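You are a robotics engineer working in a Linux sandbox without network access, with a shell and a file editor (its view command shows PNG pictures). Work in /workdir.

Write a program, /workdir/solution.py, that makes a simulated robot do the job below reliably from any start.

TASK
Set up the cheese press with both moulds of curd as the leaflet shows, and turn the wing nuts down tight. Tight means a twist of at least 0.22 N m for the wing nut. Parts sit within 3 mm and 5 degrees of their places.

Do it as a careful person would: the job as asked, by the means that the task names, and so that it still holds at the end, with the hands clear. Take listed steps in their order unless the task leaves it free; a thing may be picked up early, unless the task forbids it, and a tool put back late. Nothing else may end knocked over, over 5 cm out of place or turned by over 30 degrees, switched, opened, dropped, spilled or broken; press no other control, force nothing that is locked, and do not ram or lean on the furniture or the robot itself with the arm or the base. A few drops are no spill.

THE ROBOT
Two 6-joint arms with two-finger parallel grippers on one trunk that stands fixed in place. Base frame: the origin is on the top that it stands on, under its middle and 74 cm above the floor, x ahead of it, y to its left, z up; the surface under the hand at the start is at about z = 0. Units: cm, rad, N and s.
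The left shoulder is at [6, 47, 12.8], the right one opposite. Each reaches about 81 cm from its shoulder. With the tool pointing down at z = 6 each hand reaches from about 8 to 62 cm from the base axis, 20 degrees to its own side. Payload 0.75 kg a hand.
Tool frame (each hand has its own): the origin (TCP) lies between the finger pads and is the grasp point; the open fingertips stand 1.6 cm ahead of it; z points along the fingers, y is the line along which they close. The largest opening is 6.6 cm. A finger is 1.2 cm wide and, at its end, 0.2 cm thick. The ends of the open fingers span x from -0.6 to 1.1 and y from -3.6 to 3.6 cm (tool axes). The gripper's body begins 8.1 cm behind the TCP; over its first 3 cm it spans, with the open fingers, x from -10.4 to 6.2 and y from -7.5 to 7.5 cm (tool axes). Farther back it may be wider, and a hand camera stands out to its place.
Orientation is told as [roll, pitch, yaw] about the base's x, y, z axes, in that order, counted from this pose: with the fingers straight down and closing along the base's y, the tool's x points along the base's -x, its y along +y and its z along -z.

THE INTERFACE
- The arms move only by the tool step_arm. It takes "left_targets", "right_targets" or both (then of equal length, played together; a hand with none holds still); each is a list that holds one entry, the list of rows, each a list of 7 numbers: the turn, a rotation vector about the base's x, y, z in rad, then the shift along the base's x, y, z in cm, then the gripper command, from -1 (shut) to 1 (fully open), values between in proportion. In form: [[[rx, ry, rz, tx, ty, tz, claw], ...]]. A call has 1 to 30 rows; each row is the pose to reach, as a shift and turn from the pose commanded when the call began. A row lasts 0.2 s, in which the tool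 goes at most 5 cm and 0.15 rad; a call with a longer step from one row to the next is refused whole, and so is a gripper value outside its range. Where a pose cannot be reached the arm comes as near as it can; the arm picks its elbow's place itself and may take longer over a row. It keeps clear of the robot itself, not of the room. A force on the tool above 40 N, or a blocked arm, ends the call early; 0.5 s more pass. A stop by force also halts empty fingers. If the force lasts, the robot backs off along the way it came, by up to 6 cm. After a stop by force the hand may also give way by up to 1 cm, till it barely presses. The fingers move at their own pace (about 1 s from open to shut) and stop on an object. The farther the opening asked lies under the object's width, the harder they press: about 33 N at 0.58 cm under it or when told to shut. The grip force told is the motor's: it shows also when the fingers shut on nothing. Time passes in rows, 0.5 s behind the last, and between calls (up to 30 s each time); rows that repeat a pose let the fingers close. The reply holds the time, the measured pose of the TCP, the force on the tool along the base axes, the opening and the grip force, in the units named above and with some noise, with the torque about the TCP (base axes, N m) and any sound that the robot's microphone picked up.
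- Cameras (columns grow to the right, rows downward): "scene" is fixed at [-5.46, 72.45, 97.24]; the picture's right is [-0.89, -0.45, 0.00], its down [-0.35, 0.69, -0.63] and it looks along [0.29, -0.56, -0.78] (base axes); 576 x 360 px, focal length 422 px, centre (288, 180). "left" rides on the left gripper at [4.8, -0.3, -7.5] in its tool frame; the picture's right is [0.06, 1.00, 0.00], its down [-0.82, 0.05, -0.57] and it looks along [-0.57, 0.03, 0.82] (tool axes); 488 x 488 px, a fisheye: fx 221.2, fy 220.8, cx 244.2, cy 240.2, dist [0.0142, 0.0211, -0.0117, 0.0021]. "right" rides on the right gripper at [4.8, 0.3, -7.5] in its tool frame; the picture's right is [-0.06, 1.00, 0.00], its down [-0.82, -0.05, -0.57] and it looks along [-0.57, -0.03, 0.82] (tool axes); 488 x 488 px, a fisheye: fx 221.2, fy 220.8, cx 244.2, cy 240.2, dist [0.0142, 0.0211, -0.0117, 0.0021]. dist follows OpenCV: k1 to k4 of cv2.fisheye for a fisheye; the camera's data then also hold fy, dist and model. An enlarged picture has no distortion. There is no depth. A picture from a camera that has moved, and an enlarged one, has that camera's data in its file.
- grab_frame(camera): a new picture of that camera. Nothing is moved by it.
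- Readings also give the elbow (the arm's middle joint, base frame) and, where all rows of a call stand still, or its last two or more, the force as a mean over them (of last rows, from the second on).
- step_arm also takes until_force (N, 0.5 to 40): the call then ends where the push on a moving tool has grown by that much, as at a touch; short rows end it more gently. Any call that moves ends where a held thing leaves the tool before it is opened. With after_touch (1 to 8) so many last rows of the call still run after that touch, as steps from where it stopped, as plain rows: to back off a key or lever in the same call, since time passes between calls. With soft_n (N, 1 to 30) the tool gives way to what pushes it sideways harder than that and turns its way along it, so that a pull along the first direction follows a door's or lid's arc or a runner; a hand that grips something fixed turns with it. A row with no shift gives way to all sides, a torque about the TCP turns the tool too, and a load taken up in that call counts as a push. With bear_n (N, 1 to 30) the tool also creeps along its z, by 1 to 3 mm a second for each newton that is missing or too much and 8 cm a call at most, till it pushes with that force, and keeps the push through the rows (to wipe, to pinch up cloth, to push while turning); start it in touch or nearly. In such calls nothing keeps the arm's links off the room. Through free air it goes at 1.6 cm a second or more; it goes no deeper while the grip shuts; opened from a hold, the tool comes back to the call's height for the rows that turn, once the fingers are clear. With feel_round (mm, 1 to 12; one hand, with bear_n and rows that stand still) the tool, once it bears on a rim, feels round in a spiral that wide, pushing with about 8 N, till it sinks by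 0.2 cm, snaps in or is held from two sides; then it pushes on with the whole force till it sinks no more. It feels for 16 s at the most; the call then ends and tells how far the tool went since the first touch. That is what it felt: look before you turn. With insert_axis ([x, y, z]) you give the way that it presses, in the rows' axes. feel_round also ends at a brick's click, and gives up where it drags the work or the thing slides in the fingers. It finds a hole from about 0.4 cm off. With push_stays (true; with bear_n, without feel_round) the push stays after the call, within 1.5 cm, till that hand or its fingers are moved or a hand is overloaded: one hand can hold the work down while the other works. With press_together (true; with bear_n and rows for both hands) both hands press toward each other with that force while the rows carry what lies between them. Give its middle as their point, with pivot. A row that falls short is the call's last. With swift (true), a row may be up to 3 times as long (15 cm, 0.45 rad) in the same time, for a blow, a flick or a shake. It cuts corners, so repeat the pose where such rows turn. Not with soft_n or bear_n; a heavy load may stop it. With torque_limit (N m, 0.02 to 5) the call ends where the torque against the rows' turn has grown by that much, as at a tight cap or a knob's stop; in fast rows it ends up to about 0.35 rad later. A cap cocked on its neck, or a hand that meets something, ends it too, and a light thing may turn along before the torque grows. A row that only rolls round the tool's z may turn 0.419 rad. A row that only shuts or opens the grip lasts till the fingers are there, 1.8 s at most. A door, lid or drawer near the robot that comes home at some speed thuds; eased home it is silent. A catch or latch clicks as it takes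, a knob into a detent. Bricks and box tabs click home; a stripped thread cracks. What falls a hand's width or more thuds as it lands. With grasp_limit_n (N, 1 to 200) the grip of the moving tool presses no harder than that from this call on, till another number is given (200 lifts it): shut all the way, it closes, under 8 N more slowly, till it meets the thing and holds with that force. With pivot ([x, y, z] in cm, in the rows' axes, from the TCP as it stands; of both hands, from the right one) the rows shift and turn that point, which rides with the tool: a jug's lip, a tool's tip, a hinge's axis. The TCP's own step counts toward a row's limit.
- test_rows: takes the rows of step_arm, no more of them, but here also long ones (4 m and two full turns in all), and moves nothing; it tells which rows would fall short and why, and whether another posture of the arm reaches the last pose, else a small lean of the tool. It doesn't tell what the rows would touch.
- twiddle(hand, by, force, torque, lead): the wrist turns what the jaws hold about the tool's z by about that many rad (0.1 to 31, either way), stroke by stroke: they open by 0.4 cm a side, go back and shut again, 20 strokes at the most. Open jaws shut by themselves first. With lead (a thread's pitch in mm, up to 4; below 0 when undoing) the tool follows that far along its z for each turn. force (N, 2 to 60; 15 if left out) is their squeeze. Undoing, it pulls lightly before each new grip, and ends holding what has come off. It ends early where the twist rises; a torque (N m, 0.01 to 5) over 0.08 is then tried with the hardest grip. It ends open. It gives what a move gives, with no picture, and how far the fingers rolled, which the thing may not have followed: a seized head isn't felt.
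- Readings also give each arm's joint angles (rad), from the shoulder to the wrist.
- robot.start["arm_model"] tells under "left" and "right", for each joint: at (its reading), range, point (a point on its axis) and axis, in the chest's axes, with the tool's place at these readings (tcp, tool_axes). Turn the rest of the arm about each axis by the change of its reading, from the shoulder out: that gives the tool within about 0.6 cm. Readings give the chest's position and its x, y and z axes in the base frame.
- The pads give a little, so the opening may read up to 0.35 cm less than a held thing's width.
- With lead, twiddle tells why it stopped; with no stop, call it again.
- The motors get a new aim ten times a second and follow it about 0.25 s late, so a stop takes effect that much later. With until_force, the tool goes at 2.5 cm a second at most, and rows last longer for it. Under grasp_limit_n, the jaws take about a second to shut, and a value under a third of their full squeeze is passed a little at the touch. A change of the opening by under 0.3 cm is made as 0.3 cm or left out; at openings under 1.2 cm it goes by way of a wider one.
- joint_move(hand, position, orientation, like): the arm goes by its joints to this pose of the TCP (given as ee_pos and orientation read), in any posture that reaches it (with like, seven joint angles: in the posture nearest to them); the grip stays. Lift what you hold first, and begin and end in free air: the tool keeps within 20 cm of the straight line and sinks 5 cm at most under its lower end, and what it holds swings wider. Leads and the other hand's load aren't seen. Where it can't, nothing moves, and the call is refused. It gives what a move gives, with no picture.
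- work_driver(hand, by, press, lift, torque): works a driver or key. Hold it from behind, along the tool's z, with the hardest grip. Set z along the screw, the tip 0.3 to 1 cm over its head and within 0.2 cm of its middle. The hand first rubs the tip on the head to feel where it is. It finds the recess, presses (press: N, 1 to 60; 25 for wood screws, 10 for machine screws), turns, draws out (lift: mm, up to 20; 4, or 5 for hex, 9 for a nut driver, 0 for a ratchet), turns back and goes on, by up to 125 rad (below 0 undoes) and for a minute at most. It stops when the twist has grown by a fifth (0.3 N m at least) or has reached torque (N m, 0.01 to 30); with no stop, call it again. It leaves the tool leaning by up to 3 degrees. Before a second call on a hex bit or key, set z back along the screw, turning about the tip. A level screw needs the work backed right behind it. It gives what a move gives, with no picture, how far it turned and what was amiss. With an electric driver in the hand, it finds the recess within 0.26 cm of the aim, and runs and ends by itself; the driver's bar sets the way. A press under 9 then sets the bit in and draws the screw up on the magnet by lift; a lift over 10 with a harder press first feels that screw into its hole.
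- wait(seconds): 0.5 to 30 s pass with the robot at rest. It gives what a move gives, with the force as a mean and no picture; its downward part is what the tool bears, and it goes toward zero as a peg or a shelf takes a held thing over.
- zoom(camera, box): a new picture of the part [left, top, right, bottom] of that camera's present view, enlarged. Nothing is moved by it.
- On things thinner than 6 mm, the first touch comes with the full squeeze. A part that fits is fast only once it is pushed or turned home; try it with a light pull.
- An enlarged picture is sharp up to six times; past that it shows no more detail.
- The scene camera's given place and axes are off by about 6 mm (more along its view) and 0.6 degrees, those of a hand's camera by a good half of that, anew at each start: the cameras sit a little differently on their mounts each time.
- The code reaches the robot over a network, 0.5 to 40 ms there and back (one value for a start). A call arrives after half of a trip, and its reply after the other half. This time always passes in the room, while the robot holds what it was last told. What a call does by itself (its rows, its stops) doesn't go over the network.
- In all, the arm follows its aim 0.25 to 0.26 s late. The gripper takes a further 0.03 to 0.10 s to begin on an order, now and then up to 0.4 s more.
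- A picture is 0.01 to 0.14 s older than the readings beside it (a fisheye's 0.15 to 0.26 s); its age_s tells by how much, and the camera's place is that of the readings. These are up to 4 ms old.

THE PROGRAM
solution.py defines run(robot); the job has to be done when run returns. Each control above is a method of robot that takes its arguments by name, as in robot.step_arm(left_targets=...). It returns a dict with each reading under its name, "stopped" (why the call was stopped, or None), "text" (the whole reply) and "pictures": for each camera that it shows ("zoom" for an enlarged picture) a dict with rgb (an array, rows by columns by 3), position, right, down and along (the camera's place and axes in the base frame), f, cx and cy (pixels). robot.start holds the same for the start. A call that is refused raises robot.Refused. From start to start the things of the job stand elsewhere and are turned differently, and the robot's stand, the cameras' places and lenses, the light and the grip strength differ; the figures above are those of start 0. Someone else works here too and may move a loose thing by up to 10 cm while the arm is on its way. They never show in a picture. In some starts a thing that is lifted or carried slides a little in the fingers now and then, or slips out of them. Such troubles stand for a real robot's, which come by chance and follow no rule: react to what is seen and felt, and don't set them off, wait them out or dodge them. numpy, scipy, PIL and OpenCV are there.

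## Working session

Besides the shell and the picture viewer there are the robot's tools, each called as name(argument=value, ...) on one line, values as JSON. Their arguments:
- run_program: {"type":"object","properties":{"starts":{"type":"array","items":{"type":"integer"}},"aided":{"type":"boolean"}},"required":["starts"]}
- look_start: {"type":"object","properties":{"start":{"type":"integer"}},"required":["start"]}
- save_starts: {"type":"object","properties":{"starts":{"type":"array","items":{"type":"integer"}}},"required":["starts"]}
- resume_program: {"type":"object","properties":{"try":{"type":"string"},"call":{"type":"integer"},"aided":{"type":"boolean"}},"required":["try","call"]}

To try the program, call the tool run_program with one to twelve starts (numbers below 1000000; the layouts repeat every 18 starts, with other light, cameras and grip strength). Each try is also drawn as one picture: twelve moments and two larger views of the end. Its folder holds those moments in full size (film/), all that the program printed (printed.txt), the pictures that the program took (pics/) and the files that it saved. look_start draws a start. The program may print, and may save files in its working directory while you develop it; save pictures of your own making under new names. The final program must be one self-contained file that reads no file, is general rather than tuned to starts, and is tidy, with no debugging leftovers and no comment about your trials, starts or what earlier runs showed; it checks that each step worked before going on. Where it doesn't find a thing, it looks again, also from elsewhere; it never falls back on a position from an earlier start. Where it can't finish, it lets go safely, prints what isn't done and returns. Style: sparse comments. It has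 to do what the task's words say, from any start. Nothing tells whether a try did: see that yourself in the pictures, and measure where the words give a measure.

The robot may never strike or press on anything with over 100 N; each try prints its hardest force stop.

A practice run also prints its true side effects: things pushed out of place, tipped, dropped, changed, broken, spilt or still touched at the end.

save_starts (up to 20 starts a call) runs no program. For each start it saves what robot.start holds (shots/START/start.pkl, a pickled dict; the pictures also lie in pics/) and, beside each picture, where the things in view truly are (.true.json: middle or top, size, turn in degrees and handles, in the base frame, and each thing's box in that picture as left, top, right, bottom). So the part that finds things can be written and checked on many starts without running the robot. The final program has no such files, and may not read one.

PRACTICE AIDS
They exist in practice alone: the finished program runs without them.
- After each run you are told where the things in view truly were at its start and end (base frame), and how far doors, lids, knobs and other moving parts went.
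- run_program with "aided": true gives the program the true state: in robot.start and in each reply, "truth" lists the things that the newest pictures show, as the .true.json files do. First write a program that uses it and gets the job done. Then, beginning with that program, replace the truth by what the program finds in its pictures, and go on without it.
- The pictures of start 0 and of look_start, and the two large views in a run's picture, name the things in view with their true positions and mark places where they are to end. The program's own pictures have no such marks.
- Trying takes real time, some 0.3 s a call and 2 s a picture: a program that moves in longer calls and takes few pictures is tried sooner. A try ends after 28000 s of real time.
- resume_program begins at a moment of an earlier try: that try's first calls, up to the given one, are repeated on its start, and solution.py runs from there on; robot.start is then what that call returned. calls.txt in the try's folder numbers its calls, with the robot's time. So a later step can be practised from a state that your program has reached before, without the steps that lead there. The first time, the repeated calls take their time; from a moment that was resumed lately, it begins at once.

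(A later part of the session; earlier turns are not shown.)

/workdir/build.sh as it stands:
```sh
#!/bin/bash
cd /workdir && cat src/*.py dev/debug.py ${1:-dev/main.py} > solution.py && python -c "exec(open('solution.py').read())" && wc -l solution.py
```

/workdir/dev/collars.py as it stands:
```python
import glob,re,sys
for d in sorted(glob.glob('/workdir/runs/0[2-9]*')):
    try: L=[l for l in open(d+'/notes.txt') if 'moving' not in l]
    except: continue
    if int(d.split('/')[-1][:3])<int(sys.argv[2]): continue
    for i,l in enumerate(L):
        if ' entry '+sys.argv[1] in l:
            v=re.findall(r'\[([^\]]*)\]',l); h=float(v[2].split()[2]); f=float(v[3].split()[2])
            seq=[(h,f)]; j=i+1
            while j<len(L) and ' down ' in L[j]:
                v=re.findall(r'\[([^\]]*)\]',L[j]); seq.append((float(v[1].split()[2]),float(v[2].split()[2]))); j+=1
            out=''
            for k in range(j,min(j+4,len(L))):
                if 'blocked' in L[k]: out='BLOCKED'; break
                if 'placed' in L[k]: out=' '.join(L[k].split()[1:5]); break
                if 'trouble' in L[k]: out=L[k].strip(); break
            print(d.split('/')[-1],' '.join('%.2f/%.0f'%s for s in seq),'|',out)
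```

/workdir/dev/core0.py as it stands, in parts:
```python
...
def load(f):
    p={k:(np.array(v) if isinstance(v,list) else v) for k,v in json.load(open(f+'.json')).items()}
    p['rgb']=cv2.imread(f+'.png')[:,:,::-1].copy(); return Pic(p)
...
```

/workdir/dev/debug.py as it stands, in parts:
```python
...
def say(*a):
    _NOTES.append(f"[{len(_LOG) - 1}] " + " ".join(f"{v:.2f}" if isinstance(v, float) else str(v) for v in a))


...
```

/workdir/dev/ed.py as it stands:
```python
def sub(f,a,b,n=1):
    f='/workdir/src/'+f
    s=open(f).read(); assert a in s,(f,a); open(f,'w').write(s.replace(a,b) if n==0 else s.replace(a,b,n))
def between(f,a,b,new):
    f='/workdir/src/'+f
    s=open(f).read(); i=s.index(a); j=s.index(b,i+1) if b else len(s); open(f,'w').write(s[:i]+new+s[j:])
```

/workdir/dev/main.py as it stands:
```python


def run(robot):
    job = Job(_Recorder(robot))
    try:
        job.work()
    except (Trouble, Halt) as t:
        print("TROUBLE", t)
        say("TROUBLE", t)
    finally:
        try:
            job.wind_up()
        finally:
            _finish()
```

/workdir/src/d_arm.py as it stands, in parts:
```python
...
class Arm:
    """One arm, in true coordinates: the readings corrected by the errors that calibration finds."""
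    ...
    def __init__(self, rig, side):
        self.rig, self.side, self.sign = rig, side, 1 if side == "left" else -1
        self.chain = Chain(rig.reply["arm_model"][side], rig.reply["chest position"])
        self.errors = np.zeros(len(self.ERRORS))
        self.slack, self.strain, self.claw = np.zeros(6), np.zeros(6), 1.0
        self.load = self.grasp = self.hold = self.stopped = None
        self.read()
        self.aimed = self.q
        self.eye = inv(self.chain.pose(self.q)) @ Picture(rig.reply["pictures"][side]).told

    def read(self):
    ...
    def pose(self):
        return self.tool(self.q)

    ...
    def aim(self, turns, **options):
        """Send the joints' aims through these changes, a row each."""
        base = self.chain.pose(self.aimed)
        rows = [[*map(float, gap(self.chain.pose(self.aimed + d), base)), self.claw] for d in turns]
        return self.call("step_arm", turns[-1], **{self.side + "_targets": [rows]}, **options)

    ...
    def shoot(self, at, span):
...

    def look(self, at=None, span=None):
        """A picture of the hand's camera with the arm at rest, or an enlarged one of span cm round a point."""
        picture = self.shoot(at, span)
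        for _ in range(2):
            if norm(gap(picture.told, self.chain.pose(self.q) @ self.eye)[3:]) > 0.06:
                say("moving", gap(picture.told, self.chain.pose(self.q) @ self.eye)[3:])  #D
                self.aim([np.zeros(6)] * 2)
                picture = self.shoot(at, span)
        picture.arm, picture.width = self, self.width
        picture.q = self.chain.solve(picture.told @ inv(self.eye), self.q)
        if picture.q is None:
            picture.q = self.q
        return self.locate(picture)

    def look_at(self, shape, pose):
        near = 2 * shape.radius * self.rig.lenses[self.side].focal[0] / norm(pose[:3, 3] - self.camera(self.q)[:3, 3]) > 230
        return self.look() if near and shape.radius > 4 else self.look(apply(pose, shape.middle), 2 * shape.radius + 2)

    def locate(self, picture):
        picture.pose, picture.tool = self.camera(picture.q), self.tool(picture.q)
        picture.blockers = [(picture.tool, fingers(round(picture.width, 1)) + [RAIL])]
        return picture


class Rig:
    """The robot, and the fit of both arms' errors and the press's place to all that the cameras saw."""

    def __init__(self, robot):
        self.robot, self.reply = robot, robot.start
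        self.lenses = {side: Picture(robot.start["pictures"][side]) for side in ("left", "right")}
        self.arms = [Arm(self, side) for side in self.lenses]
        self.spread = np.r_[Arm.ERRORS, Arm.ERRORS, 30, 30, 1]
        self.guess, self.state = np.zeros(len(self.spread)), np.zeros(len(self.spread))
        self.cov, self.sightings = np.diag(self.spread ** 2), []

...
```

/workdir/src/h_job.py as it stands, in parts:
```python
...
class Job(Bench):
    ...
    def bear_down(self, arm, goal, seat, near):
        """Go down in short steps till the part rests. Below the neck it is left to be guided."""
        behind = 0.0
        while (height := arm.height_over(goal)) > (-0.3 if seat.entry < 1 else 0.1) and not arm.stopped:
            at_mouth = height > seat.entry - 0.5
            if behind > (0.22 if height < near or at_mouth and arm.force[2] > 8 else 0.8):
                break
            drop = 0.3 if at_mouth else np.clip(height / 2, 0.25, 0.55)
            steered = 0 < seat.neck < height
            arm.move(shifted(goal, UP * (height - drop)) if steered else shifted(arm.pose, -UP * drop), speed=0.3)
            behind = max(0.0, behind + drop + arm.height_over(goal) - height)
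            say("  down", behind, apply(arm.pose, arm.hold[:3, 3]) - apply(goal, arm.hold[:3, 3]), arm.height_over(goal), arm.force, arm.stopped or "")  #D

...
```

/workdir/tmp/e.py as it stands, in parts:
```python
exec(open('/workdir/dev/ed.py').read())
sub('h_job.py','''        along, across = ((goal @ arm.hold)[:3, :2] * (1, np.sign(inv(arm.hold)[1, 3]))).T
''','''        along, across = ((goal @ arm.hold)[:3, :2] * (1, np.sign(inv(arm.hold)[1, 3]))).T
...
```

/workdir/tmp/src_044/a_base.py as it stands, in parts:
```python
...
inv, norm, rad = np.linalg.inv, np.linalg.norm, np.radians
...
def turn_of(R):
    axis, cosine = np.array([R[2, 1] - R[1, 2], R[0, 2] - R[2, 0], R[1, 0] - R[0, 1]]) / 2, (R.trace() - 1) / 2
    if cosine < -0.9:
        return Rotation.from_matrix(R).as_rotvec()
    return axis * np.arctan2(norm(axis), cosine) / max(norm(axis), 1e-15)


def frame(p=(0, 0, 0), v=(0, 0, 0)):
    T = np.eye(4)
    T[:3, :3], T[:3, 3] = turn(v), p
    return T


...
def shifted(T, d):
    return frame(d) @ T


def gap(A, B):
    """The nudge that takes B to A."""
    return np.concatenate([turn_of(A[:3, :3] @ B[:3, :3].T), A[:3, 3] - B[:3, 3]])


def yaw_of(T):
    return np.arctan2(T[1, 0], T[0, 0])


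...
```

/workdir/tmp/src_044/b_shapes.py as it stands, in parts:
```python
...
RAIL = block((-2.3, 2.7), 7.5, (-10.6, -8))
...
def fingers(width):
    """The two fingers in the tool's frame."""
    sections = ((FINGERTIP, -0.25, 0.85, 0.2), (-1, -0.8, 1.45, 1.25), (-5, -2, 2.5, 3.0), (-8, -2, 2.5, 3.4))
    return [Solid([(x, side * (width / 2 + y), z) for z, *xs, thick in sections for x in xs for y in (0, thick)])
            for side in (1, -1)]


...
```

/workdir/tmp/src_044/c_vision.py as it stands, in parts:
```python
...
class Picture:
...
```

```bash
cd /workdir && sed -n 1,60p src/c_vision.py; python - <<'EOF'
import pickle,numpy as np
L=pickle.load(open('/workdir/runs/050_start226/log.pkl','rb'))
for n,name,k,r in L[668:674]:
    print(n,name,[x for x in r.keys()]); 
    print({c:{a:b for a,b in p.items()} for c,p in r['pictures'].items()})
EOF
```

```text
# ---------------------------------------------------------------- vision

class Picture:
    def __init__(self, data):
        self.rgb = cv2.GaussianBlur(data["rgb"].astype(np.float32), (0, 0), 0.6)
        self.focal = np.array([data["f"], data.get("fy", data["f"])])
        self.centre = np.array([data["cx"], data["cy"]])
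        self.dist = data.get("dist")
        axes = np.column_stack([data["right"], data["down"], data["along"]])
        self.told = frame(data["position"], turn_of(axes))
        self.pose = self.told
        self.blockers = []
        self.tensors = {}

    def pixel(self, P):
        """Where points in the camera's own frame show."""
        if self.dist is None:
            return P[..., :2] / np.maximum(P[..., 2:], 1e-3) * self.focal + self.centre
        r = norm(P[..., :2], axis=-1, keepdims=True) + 1e-9
        t = np.arctan2(r, P[..., 2:])
        return P[..., :2] / r * t * np.polyval([*self.dist[::-1], 1], t * t) * self.focal + self.centre

    def project(self, P):
        return self.pixel(apply(inv(self.pose), P))

    def shows(self, uv, margin=4):
        ok = np.all((uv > margin) & (uv < np.array(self.rgb.shape[1::-1]) - margin), -1)
        if self.dist is not None:
            ok &= norm(uv - self.centre, axis=-1) < 1.08 * self.focal[0]
        return ok

    def clear(self, P, others=(), margin=0.08):
        """Which points are in view, with no finger or other thing before them."""
        ok = self.shows(self.project(P))
        for pose, solids in itertools.chain(self.blockers, others):
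            back = inv(pose)
            eye, local = apply(back, self.pose[:3, 3]), apply(back, P)
            for solid in solids:
                near = np.flatnonzero(ok & solid.maybe_hides(eye, local))
                L = local[near]
                ok[near] = ~solid.hides(eye, L, margin) | (solid.outside(L) < margin) & ~solid.hides(eye, L, -0.025)
        return ok

    def outline(self, shape, pose, others=()):
        E = shape.outline(apply(inv(pose), self.pose[:3, 3]))
        return E[self.clear(apply(pose, E[:, :3]), others)]

    def normals(self, E, pose):
        """The pixel of each edge point and the edge's normal there."""
        uv = self.project(apply(pose, E[:, :3]))
        t = self.project(apply(pose, E[:, :3] + 0.01 * E[:, 3:6])) - uv
        return uv, t[:, ::-1] * (-1, 1) / (norm(t, axis=1, keepdims=True) + 1e-12)

    def scale(self, point):
        """Pixels for one cm at that point."""
        P = apply(inv(self.pose), point)
        return self.focal[0] / (norm(P) if self.dist is not None else max(P[2], 1.0))

668 step_arm ['stopped', 'text', 'time_s', 'left_ee_pos', 'left_orientation', 'left_wrist_force', 'left_torque', 'left_grip_width', 'left_finger_force', 'left_joint angles', 'left_elbow', 'right_ee_pos', 'right_orientation', 'right_wrist_force', 'right_torque', 'right_grip_width', 'right_finger_force', 'right_joint angles', 'right_elbow', "left joints allow a turn about the tool's z of", 'chest position', 'chest axes', 'truth', 'pictures']
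{}
669 zoom ['stopped', 'text', '4.79 times; it has an f, cx and cy of its own', 'truth', 'pictures']
{'zoom': {'position': array([22.61, 15.49, 28.84]), 'right': array([ 0.8944, -0.447 , -0.0101]), 'down': array([-0.3623, -0.7379,  0.5694]), 'along': array([-0.262 , -0.5057, -0.822 ]), 'f': 1060.2, 'cx': 244.1, 'cy': 353.9, 'age_s': 0.168}}
670 step_arm ['stopped', 'text', 'time_s', 'left_ee_pos', 'left_orientation', 'left_wrist_force', 'left_mean force', 'left_torque', 'left_grip_width', 'left_finger_force', 'left_joint angles', 'left_elbow', 'right_ee_pos', 'right_orientation', 'right_wrist_force', 'right_mean force', 'right_torque', 'right_grip_width', 'right_finger_force', 'right_joint angles', 'right_elbow', "left joints allow a turn about the tool's z of", 'chest position', 'chest axes', 'truth', 'pictures']
{}
671 zoom ['stopped', 'text', '4.80 times; it has an f, cx and cy of its own', 'truth', 'pictures']
{'zoom': {'position': array([22.61, 15.48, 28.85]), 'right': array([ 0.8944, -0.4471, -0.0098]), 'down': array([-0.3625, -0.7377,  0.5696]), 'along': array([-0.2619, -0.5059, -0.8218]), 'f': 1061.5, 'cx': 245.1, 'cy': 355.8, 'age_s': 0.19}}
672 step_arm ['stopped', 'text', 'time_s', 'left_ee_pos', 'left_orientation', 'left_wrist_force', 'left_mean force', 'left_torque', 'left_grip_width', 'left_finger_force', 'left_joint angles', 'left_elbow', 'right_ee_pos', 'right_orientation', 'right_wrist_force', 'right_mean force', 'right_torque', 'right_grip_width', 'right_finger_force', 'right_joint angles', 'right_elbow', "left joints allow a turn about the tool's z of", 'chest position', 'chest axes', 'truth', 'pictures']
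{}
673 zoom ['stopped', 'text', '4.80 times; it has an f, cx and cy of its own', 'truth', 'pictures']
{'zoom': {'position': array([22.61, 15.46, 28.86]), 'right': array([ 0.8943, -0.4472, -0.0094]), 'down': array([-0.3627, -0.7374,  0.5697]), 'along': array([-0.2618, -0.5062, -0.8217]), 'f': 1061.5, 'cx': 246.2, 'cy': 358.9, 'age_s': 0.189}}
```

```bash
cd /workdir && cat > dev/t30.py <<'EOF'
import pickle,sys,glob
exec(''.join(open(f).read() for f in sorted(glob.glob('/workdir/src/*.py'))))
np.set_printoptions(precision=3,suppress=True,linewidth=200)
L=pickle.load(open(f'/workdir/runs/{sys.argv[1]}/log.pkl','rb'))
s=L[0][3]
class R: pass
for side in ('left','right'):
    rig=R(); st=dict(s); st['pictures']={c:dict(p,rgb=np.zeros((8,8,3),np.uint8)) for c,p in s['pictures'].items()}; rig.reply=st
    arm=Arm(rig,side)
    def told():
        r=rig.reply
        return frame(r[side+"_ee_pos"], Rotation.from_euler("xyz", r[side+"_orientation"]).as_rotvec()) @ frame(v=(0, np.pi, 0))
    print(side,'eye',arm.eye[:3,3],'told eye',(inv(told())@Picture(st['pictures'][side]).told)[:3,3], gap(told(),arm.chain.pose(arm.q)))
    rows=[]
    for n,name,k,r in L[1:]:
        if side+'_ee_pos' in r: rig.reply=r; arm.read()
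        if name in('zoom','grab_frame') and k['camera']==side:
            p=Picture(dict(list(r['pictures'].values())[0],rgb=np.zeros((8,8,3),np.uint8)))
            e=inv(told())@p.told
            rows.append(np.r_[n,gap(e,arm.eye),gap(told(),arm.chain.pose(arm.q))])
    rows=np.array(rows)
    print(' mean',rows[:,1:].mean(0)); print(' std ',rows[:,1:].std(0)); print(' max ',np.abs(rows[:,1:]).max(0))
    if len(sys.argv)>2: print(rows[::6])
EOF
python dev/t30.py 050_start226 v | head -70; for r in 050_start224 050_start225 050_start227 043_start208; do python dev/t30.py $r; done
```

```text
left eye [ 4.851 -0.32  -7.426] told eye [ 4.854 -0.318 -7.425] [0.    0.    0.    0.002 0.    0.001]
 mean [ 0.001 -0.    -0.    -0.068 -0.009 -0.018  0.    -0.     0.    -0.    -0.001  0.   ]
 std  [0.001 0.001 0.001 0.044 0.024 0.021 0.001 0.001 0.    0.002 0.002 0.002]
 max  [0.005 0.003 0.002 0.148 0.058 0.204 0.002 0.001 0.001 0.006 0.008 0.007]
[[ 42.      0.     -0.      0.001  -0.016  -0.012  -0.014   0.001  -0.      0.001   0.001  -0.003   0.002]
 [ 53.      0.001   0.001  -0.     -0.132   0.015  -0.019   0.001   0.001  -0.     -0.     -0.001   0.002]
 [ 65.      0.001   0.      0.     -0.025  -0.036  -0.044   0.     -0.001  -0.     -0.001  -0.001  -0.   ]
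 [ 77.      0.002  -0.001   0.001   0.009   0.003  -0.06    0.      0.      0.      0.003  -0.002   0.001]
 [ 85.     -0.     -0.001  -0.002   0.019   0.     -0.012  -0.001   0.001  -0.001   0.001   0.002   0.   ]
 [116.      0.002   0.001  -0.001  -0.126  -0.002  -0.016  -0.     -0.     -0.      0.     -0.003  -0.001]
 [130.      0.001  -0.      0.001  -0.094  -0.015  -0.032   0.001   0.      0.     -0.001  -0.002  -0.001]
 [162.      0.001  -0.001  -0.     -0.12    0.017  -0.023   0.001  -0.      0.     -0.001  -0.002   0.   ]
 [172.      0.001  -0.001  -0.001  -0.003  -0.011  -0.044   0.     -0.     -0.      0.      0.001   0.001]
 [191.      0.     -0.001   0.     -0.051  -0.042  -0.019  -0.     -0.      0.     -0.001   0.001  -0.   ]
 [211.      0.001  -0.001  -0.001  -0.133   0.013  -0.013   0.001  -0.     -0.001   0.002   0.      0.   ]
 [221.      0.001   0.001  -0.001  -0.148   0.013  -0.022  -0.      0.001  -0.001   0.002   0.002  -0.   ]
 [233.      0.002   0.001  -0.     -0.104  -0.026  -0.025  -0.001  -0.      0.     -0.003   0.002   0.   ]
 [252.      0.      0.001  -0.     -0.074  -0.029  -0.008  -0.      0.001   0.001  -0.001  -0.002   0.001]
 [266.      0.001  -0.     -0.001  -0.041  -0.028  -0.007   0.001   0.      0.      0.001  -0.002  -0.001]
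 [290.     -0.001  -0.002  -0.001   0.01    0.007   0.004  -0.001  -0.     -0.     -0.001   0.003  -0.001]
 [315.      0.002  -0.001  -0.001  -0.097   0.047  -0.018  -0.     -0.001   0.     -0.003   0.     -0.   ]
 [325.      0.001  -0.002  -0.001   0.011   0.017  -0.015   0.002   0.001  -0.001   0.001  -0.003   0.004]
 [347.      0.001   0.001   0.     -0.129  -0.036   0.001  -0.001   0.      0.     -0.      0.004  -0.001]
 [357.      0.001   0.      0.     -0.112  -0.021  -0.008  -0.      0.      0.      0.001  -0.002   0.001]
 [383.      0.001  -0.     -0.001  -0.042  -0.018  -0.03    0.001  -0.      0.      0.002  -0.008  -0.007]
 [404.      0.001  -0.     -0.     -0.06   -0.052  -0.035   0.001  -0.      0.      0.     -0.003   0.   ]
 [425.      0.      0.      0.001  -0.032  -0.058   0.007  -0.      0.      0.001  -0.     -0.      0.002]
 [669.      0.001   0.     -0.001  -0.079   0.001  -0.007   0.001   0.001  -0.      0.002  -0.006   0.002]
 [679.      0.001  -0.     -0.     -0.079   0.016   0.003   0.002  -0.      0.     -0.001  -0.004   0.   ]
 [702.      0.003  -0.001  -0.     -0.115   0.043  -0.016   0.     -0.001  -0.001  -0.003   0.003  -0.002]
 [713.      0.      0.      0.     -0.047  -0.004   0.011   0.001  -0.001   0.001  -0.002  -0.001   0.003]
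 [723.      0.001   0.001   0.001  -0.053  -0.012   0.014   0.     -0.001   0.001  -0.002  -0.002   0.001]
 [734.      0.001   0.     -0.001  -0.054  -0.041  -0.02    0.     -0.     -0.     -0.001  -0.001  -0.   ]
 [744.      0.001   0.001   0.     -0.11    0.012  -0.028  -0.      0.001   0.001  -0.001  -0.002   0.   ]
 [753.      0.001   0.      0.     -0.009  -0.008  -0.041   0.     -0.001   0.      0.     -0.003   0.   ]
 [764.     -0.001  -0.002   0.001  -0.03    0.018  -0.025  -0.     -0.      0.001  -0.001  -0.002   0.001]
 [782.      0.001   0.     -0.     -0.091  -0.015  -0.001   0.      0.      0.     -0.001  -0.003  -0.   ]
 [792.      0.002  -0.001  -0.     -0.072  -0.009  -0.      0.001   0.      0.     -0.002  -0.003   0.001]
 [815.      0.     -0.     -0.001  -0.071  -0.021  -0.033   0.001   0.     -0.     -0.     -0.002   0.   ]
 [826.      0.001   0.     -0.     -0.096  -0.022  -0.024   0.     -0.      0.001  -0.002  -0.001  -0.   ]
 [839.      0.001   0.001  -0.     -0.074  -0.041   0.004   0.     -0.     -0.      0.002  -0.003   0.001]
 [864.      0.001   0.001  -0.     -0.06   -0.008  -0.014   0.     -0.      0.     -0.004  -0.005  -0.   ]
 [905.      0.002  -0.001  -0.001  -0.101   0.006  -0.021  -0.     -0.001   0.     -0.004   0.     -0.001]]
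right eye [ 4.747  0.264 -7.464] told eye [ 4.757  0.268 -7.456] [ 0.     0.001 -0.     0.002 -0.002  0.003]
 mean [ 0.001 -0.001  0.     0.04  -0.027  0.003  0.    -0.     0.    -0.    -0.001  0.   ]
 std  [0.001 0.001 0.001 0.037 0.028 0.018 0.001 0.001 0.001 0.002 0.002 0.001]
 max  [0.003 0.003 0.001 0.13  0.085 0.084 0.002 0.001 0.001 0.004 0.007 0.005]
[[  7.      0.001  -0.      0.001  -0.022  -0.016  -0.      0.      0.     -0.     -0.001  -0.002  -0.001]
 [ 18.      0.003  -0.      0.      0.123   0.023   0.005   0.      0.001  -0.      0.      0.001  -0.001]
 [ 30.      0.001  -0.002   0.      0.068  -0.037   0.003  -0.     -0.      0.      0.002   0.001   0.001]
 [ 92.     -0.001   0.001   0.      0.001  -0.008   0.003  -0.001  -0.001  -0.     -0.001   0.004   0.001]
 [434.      0.     -0.001  -0.      0.048  -0.065   0.006  -0.001   0.     -0.     -0.      0.001  -0.001]
 [455.      0.002  -0.001   0.001   0.064  -0.03    0.028   0.001  -0.      0.001  -0.001  -0.003   0.001]
 [486.      0.001   0.     -0.001   0.077  -0.036  -0.004   0.002  -0.     -0.001  -0.002  -0.004  -0.002]
 [499.      0.002  -0.001  -0.      0.09   -0.017   0.006  -0.     -0.      0.     -0.001  -0.001   0.001]
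 [516.      0.002  -0.      0.      0.04   -0.03    0.006   0.     -0.     -0.001  -0.001  -0.001   0.002]
 [544.      0.001  -0.001   0.001   0.069  -0.024  -0.005   0.      0.      0.001   0.003  -0.001  -0.   ]
 [565.      0.001  -0.001   0.001   0.032  -0.054   0.023   0.     -0.001   0.001  -0.002  -0.005  -0.001]
 [575.      0.001  -0.001   0.001   0.037  -0.057   0.025   0.     -0.001   0.     -0.003  -0.004   0.   ]
 [603.      0.     -0.     -0.      0.009  -0.012   0.     -0.      0.     -0.     -0.001   0.001   0.001]
 [632.      0.001  -0.002   0.001   0.023  -0.044  -0.013  -0.     -0.     -0.     -0.002  -0.001   0.001]
 [804.     -0.001   0.      0.      0.027   0.072  -0.084   0.      0.      0.      0.001  -0.     -0.   ]
 [855.      0.001  -0.002   0.      0.043  -0.061   0.025  -0.     -0.     -0.     -0.002  -0.003   0.001]
 [875.      0.001  -0.003  -0.     -0.009  -0.027  -0.061   0.001  -0.     -0.001  -0.002   0.001  -0.001]
 [885.     -0.     -0.     -0.     -0.019   0.008  -0.01    0.001   0.      0.     -0.001  -0.002  -0.   ]
 [919.      0.002  -0.001   0.001   0.048  -0.05    0.001  -0.      0.      0.      0.003   0.001  -0.   ]
 [941.      0.001  -0.      0.      0.042  -0.031   0.002   0.001   0.     -0.001   0.001  -0.002  -0.001]
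 [953.      0.001  -0.001   0.001   0.084  -0.068  -0.003  -0.     -0.001   0.001  -0.004  -0.002  -0.   ]]
left eye [ 4.819 -0.338 -7.434] told eye [ 4.814 -0.343 -7.437] [-0.001 -0.     0.    -0.003 -0.001 -0.001]
 mean [-0.    -0.001 -0.    -0.061  0.037 -0.001 -0.    -0.     0.    -0.001  0.001 -0.001]
 std  [0.001 0.001 0.001 0.031 0.036 0.014 0.001 0.001 0.001 0.002 0.002 0.001]
 max  [0.003 0.003 0.002 0.113 0.112 0.041 0.002 0.002 0.002 0.006 0.008 0.006]
right eye [ 4.772  0.341 -7.447] told eye [ 4.768  0.341 -7.451] [ 0.    -0.    -0.    -0.003 -0.    -0.003]
 mean [-0.001 -0.001  0.     0.001 -0.079 -0.008  0.    -0.    -0.    -0.002 -0.    -0.001]
 std  [0.001 0.001 0.001 0.041 0.046 0.017 0.001 0.001 0.    0.002 0.002 0.002]
 max  [0.003 0.003 0.001 0.109 0.154 0.055 0.002 0.001 0.001 0.01  0.007 0.006]
left eye [ 4.728 -0.281 -7.432] told eye [ 4.739 -0.295 -7.427] [-0.001  0.001 -0.001  0.004  0.003  0.001]
 mean [ 0.001 -0.001 -0.     0.066  0.027 -0.006 -0.     0.    -0.     0.001  0.001  0.   ]
 std  [0.001 0.001 0.001 0.038 0.044 0.019 0.001 0.001 0.001 0.002 0.002 0.001]
 max  [0.003 0.004 0.002 0.148 0.093 0.081 0.002 0.002 0.002 0.007 0.007 0.004]
right eye [ 4.845  0.317 -7.48 ] told eye [ 4.853  0.312 -7.474] [-0.     0.001  0.     0.002  0.003  0.003]
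 mean [ 0.    -0.001  0.    -0.063  0.003  0.02  -0.     0.     0.     0.002  0.001 -0.   ]
 std  [0.001 0.001 0.001 0.037 0.043 0.018 0.001 0.001 0.    0.002 0.002 0.002]
 max  [0.003 0.003 0.002 0.126 0.099 0.054 0.002 0.001 0.001 0.009 0.006 0.006]
left eye [ 4.799 -0.264 -7.454] told eye [ 4.805 -0.258 -7.447] [0.001 0.001 0.    0.001 0.    0.004]
 mean [-0.001 -0.001  0.     0.027 -0.029  0.01   0.     0.    -0.     0.     0.001  0.001]
 std  [0.001 0.001 0.001 0.02  0.029 0.017 0.001 0.001 0.    0.002 0.002 0.002]
 max  [0.003 0.002 0.002 0.062 0.077 0.055 0.001 0.001 0.001 0.004 0.007 0.008]
right eye [ 4.815  0.247 -7.468] told eye [ 4.814  0.242 -7.469] [ 0.    -0.    -0.001 -0.001  0.001 -0.001]
 mean [-0.001 -0.001 -0.     0.011  0.029  0.014 -0.001  0.001  0.     0.002  0.002  0.002]
 std  [0.001 0.001 0.001 0.024 0.029 0.013 0.001 0.001 0.    0.001 0.002 0.001]
 max  [0.002 0.003 0.002 0.054 0.087 0.044 0.002 0.001 0.001 0.005 0.01  0.004]
left eye [ 4.862 -0.304 -7.435] told eye [ 4.874 -0.303 -7.425] [ 0.     0.001 -0.001  0.003 -0.     0.004]
 mean [-0.001 -0.001  0.    -0.044 -0.009 -0.012 -0.    -0.     0.    -0.     0.     0.   ]
 std  [0.001 0.001 0.001 0.029 0.034 0.014 0.001 0.001 0.    0.002 0.002 0.002]
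 max  [0.002 0.003 0.001 0.108 0.094 0.048 0.002 0.001 0.001 0.003 0.004 0.006]
right eye [ 4.764  0.261 -7.454] told eye [ 4.769  0.258 -7.45 ] [ 0.     0.001 -0.001  0.001  0.001  0.002]
 mean [-0.    -0.     0.     0.033 -0.007 -0.003 -0.     0.     0.     0.    -0.001  0.   ]
 std  [0.001 0.001 0.001 0.03  0.027 0.017 0.001 0.001 0.001 0.001 0.002 0.002]
 max  [0.002 0.002 0.001 0.088 0.083 0.045 0.001 0.001 0.001 0.004 0.006 0.004]
```

```bash
cd /workdir && cat > dev/t31.py <<'EOF'
import pickle,sys,glob
exec(''.join(open(f).read() for f in sorted(glob.glob('/workdir/src/*.py'))))
np.set_printoptions(precision=3,suppress=True,linewidth=200)
for run in sys.argv[1:]:
  L=pickle.load(open(f'/workdir/runs/{run}/log.pkl','rb'))
  s=L[0][3]
  for side in ('left','right'):
    last=s; A=[];b=[];Z=[]
    def told(r):
        return frame(r[side+"_ee_pos"], Rotation.from_euler("xyz", r[side+"_orientation"]).as_rotvec()) @ frame(v=(0, np.pi, 0))
    for n,name,k,r in L[1:]:
        if side+'_ee_pos' in r: last=r
        if name in('zoom','grab_frame') and k['camera']==side:
            p=Picture(dict(list(r['pictures'].values())[0],rgb=np.zeros((8,8,3),np.uint8)))
            T=told(last)
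            A.append(np.c_[T[:3,:3],np.eye(3)]); b.append(p.told[:3,3]-T[:3,3]); Z.append(np.r_[n,T[:3,3],np.degrees(yaw_of(T))])
    A=np.vstack(A); b=np.concatenate(b)
    x=np.linalg.lstsq(A,b,rcond=None)[0]; res=(b-A@x).reshape(-1,3)
    x0=np.linalg.lstsq(A[:,:3],b,rcond=None)[0]; res0=(b-A[:,:3]@x0).reshape(-1,3)
    print(run,side,x,'res',res.std(0),np.abs(res).max(0),'| without',res0.std(0))
EOF
python dev/t31.py 050_start226 050_start224 050_start225 050_start227 043_start208 043_start211
```

```text
050_start226 left [ 4.798 -0.285 -7.483 -0.047 -0.043 -0.04 ] res [0.018 0.018 0.021] [0.074 0.053 0.186] | without [0.028 0.029 0.021]
050_start226 right [ 4.801  0.285 -7.45   0.062 -0.017  0.007] res [0.018 0.019 0.018] [0.047 0.072 0.09 ] | without [0.022 0.034 0.018]
050_start224 left [ 4.793 -0.287 -7.448 -0.001 -0.057 -0.013] res [0.015 0.015 0.014] [0.037 0.043 0.04 ] | without [0.029 0.02  0.014]
050_start224 right [ 4.798  0.286 -7.479  0.055  0.036 -0.022] res [0.017 0.02  0.017] [0.044 0.061 0.045] | without [0.026 0.028 0.017]
050_start225 left [ 4.801 -0.289 -7.469  0.064  0.019 -0.028] res [0.016 0.015 0.018] [0.042 0.045 0.073] | without [0.026 0.026 0.018]
050_start225 right [ 4.795  0.293 -7.458 -0.047  0.039  0.001] res [0.015 0.014 0.017] [0.04  0.04  0.046] | without [0.022 0.025 0.017]
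050_start227 left [ 4.803 -0.29  -7.445 -0.027  0.025 -0.001] res [0.015 0.011 0.017] [0.049 0.034 0.045] | without [0.019 0.018 0.017]
050_start227 right [ 4.799  0.281 -7.48  -0.016 -0.036 -0.028] res [0.016 0.018 0.013] [0.039 0.04  0.029] | without [0.024 0.02  0.012]
043_start208 left [ 4.799 -0.287 -7.471 -0.049 -0.006 -0.025] res [0.019 0.015 0.013] [0.045 0.056 0.037] | without [0.024 0.025 0.013]
043_start208 right [ 4.792  0.287 -7.443  0.031 -0.037  0.011] res [0.016 0.018 0.016] [0.038 0.043 0.042] | without [0.023 0.024 0.016]
043_start211 left [ 4.796 -0.288 -7.485  0.028  0.043 -0.047] res [0.017 0.014 0.02 ] [0.042 0.039 0.103] | without [0.024 0.023 0.02 ]
043_start211 right [ 4.788  0.293 -7.475 -0.058 -0.005 -0.019] res [0.016 0.014 0.014] [0.047 0.053 0.034] | without [0.023 0.028 0.014]
```

```bash
cd /workdir && cat dev/ed.py && python - <<'EOF'
exec(open('/workdir/dev/ed.py').read())
import re
p='/workdir/src/d_arm.py'; s=open(p).read()
old='''        self.eye = inv(self.chain.pose(self.q)) @ Picture(rig.reply["pictures"][side]).told
'''
new='''        # The camera's place is told with an offset that is fixed in the base frame.
        tool, camera = self.chain.pose(self.q), Picture(rig.reply["pictures"][side]).told
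        self.eye = frame((4.8, -0.29 * self.sign, -7.47), turn_of((inv(tool) @ camera)[:3, :3]))
        self.eye_offset = gap(camera, tool @ self.eye)[3:]
'''
assert old in s; s=s.replace(old,new)
a=s.index('    def look(self, at=None, span=None):'); b=s.index('    def look_at(self')
s=s[:a]+'''    def look(self, at=None, span=None):
        """A picture of the hand's camera with the arm at rest, or an enlarged one of span cm round a point."""
        for again in (False, True, True):
            if again:
                self.aim([np.zeros(6)] * 2)
            picture = self.shoot(at, span)
            tool = shifted(picture.told, -self.eye_offset) @ inv(self.eye)
            if norm(gap(tool, self.chain.pose(self.q))[3:]) < 0.13:
                break
            say("moving", gap(tool, self.chain.pose(self.q))[3:])  #D
        picture.arm, picture.width, picture.q = self, self.width, self.q
        picture.pose, picture.tool = self.camera(self.q), self.pose
        picture.blockers = [(picture.tool, fingers(round(self.width, 1)) + [RAIL])]
        return picture

'''+s[b:]
a=s.index('\n    def locate(self, picture):'); b=s.index('\n\nclass Rig:')
s=s[:a]+s[b:]
open(p,'w').write(s)
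EOF
grep -n "locate\|\.told\|picture\.q\|picture\.width" src/*.py dev/debug.py; sed -n 222,262p src/d_arm.py
```

```text
def sub(f,a,b,n=1):
    f='/workdir/src/'+f
    s=open(f).read(); assert a in s,(f,a); open(f,'w').write(s.replace(a,b) if n==0 else s.replace(a,b,n))
def between(f,a,b,new):
    f='/workdir/src/'+f
    s=open(f).read(); i=s.index(a); j=s.index(b,i+1) if b else len(s); open(f,'w').write(s[:i]+new+s[j:])
src/c_vision.py:12:        self.told = frame(data["position"], turn_of(axes))
src/c_vision.py:13:        self.pose = self.told
src/d_arm.py:23:        tool, camera = self.chain.pose(self.q), Picture(rig.reply["pictures"][side]).told
src/d_arm.py:243:            tool = shifted(picture.told, -self.eye_offset) @ inv(self.eye)
src/d_arm.py:247:        picture.arm, picture.width, picture.q = self, self.width, self.q
src/d_arm.py:285:        self.sightings.append(dict(arm=picture.arm, q=picture.q, thing=thing, camera=picture.pose, pose=pose, at=None,

    def grip(self, width, limit=None):
        self.claw = float(np.clip(width / 3.3 - 1, -1, 1))
        self.aim([np.zeros(6)] * 3, **({"grasp_limit_n": limit} if limit else {}))

    def shoot(self, at, span):
        if at is None:
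            return Picture(self.rig.robot.grab_frame(camera=self.side)["pictures"][self.side])
        lens = self.rig.lenses[self.side]
        lens.pose = self.camera(self.q)
        half, size = np.clip(span * lens.scale(at) / 2, 41, 115), np.array(lens.rgb.shape[1::-1])
        middle = np.clip(lens.project(at), half, size - half)
        box = [*map(float, middle - half), *map(float, middle + half)]
        return Picture(self.rig.robot.zoom(camera=self.side, box=box)["pictures"]["zoom"])

    def look(self, at=None, span=None):
        """A picture of the hand's camera with the arm at rest, or an enlarged one of span cm round a point."""
        for again in (False, True, True):
            if again:
                self.aim([np.zeros(6)] * 2)
            picture = self.shoot(at, span)
            tool = shifted(picture.told, -self.eye_offset) @ inv(self.eye)
            if norm(gap(tool, self.chain.pose(self.q))[3:]) < 0.13:
                break
            say("moving", gap(tool, self.chain.pose(self.q))[3:])  #D
        picture.arm, picture.width, picture.q = self, self.width, self.q
        picture.pose, picture.tool = self.camera(self.q), self.pose
        picture.blockers = [(picture.tool, fingers(round(self.width, 1)) + [RAIL])]
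        return picture

    def look_at(self, shape, pose):
        near = 2 * shape.radius * self.rig.lenses[self.side].focal[0] / norm(pose[:3, 3] - self.camera(self.q)[:3, 3]) > 230
        return self.look() if near and shape.radius > 4 else self.look(apply(pose, shape.middle), 2 * shape.radius + 2)


class Rig:
    """The robot, and the fit of both arms' errors and the press's place to all that the cameras saw."""

    def __init__(self, robot):
        self.robot, self.reply = robot, robot.start
        self.lenses = {side: Picture(robot.start["pictures"][side]) for side in ("left", "right")}
```

```bash
cd /workdir && python - <<'EOF'
exec(open('/workdir/dev/ed.py').read())
sub('d_arm.py','frame((4.8, -0.29 * self.sign, -7.47),','frame((4.8, -0.3 * self.sign, -7.5),')
between('d_arm.py','    def look(self, at=None, span=None):','    def look_at(self','''    def look(self, at=None, span=None):
        """A picture of the hand's camera with the arm at rest, or an enlarged one of span cm round a point."""
        picture = self.shoot(at, span)
        for _ in range(2):
            if norm(gap(picture.told, self.chain.pose(self.q) @ self.eye)[3:] - self.eye_offset) > 0.11:
                say("moving", gap(picture.told, self.chain.pose(self.q) @ self.eye)[3:] - self.eye_offset)  #D
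                self.aim([np.zeros(6)] * 2)
                picture = self.shoot(at, span)
        picture.arm, picture.q, picture.pose, picture.tool = self, self.q, self.camera(self.q), self.pose
        picture.blockers = [(picture.tool, fingers(round(self.width, 1)) + [RAIL])]
        return picture

''')
sub('h_job.py','''        """Go down in short steps till the part rests. Below the neck it is left to be guided."""''','''        """Go down in short steps till the part rests or is caught. Below the neck it is left to be guided."""''')
sub('h_job.py','''            at_mouth = height > seat.entry - 0.5
            if behind > (0.22 if height < near or at_mouth and arm.force[2] > 8 else 0.8):
                break
''','''            at_mouth, pressing = height > seat.entry - 0.5, arm.force[2] > 8
            if behind > (0.22 if height < near or at_mouth and pressing else 0.8) or pressing and height > seat.entry - 1.2 > 0:
                break
''')
EOF
grep -n "picture.width" src/*.py; for e in 2.20; do echo "== $e"; python dev/collars.py "$e " 37 > tmp/c_$e.txt; wc -l < tmp/c_$e.txt; python - <<EOF
e=$e
for l in open('tmp/c_$e.txt'):
    a=l.split('|')[0].split()
    s=[tuple(map(float,x.split('/'))) for x in a[1:]]
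    if any(h>0.6 and f>=6 for h,f in s) or 'BLOCK' in l: print(l.strip()[:190])
EOF
done
```

```text
== 2.20
97
037_start172 2.37/2 2.34/6 2.30/12 | BLOCKED
050_start224 2.27/4 2.26/6 2.24/8 2.18/14 | BLOCKED
050_start225 1.98/0 1.93/9 | BLOCKED
```

```bash
cd /workdir && ./build.sh
```

```text
2145 solution.py
```

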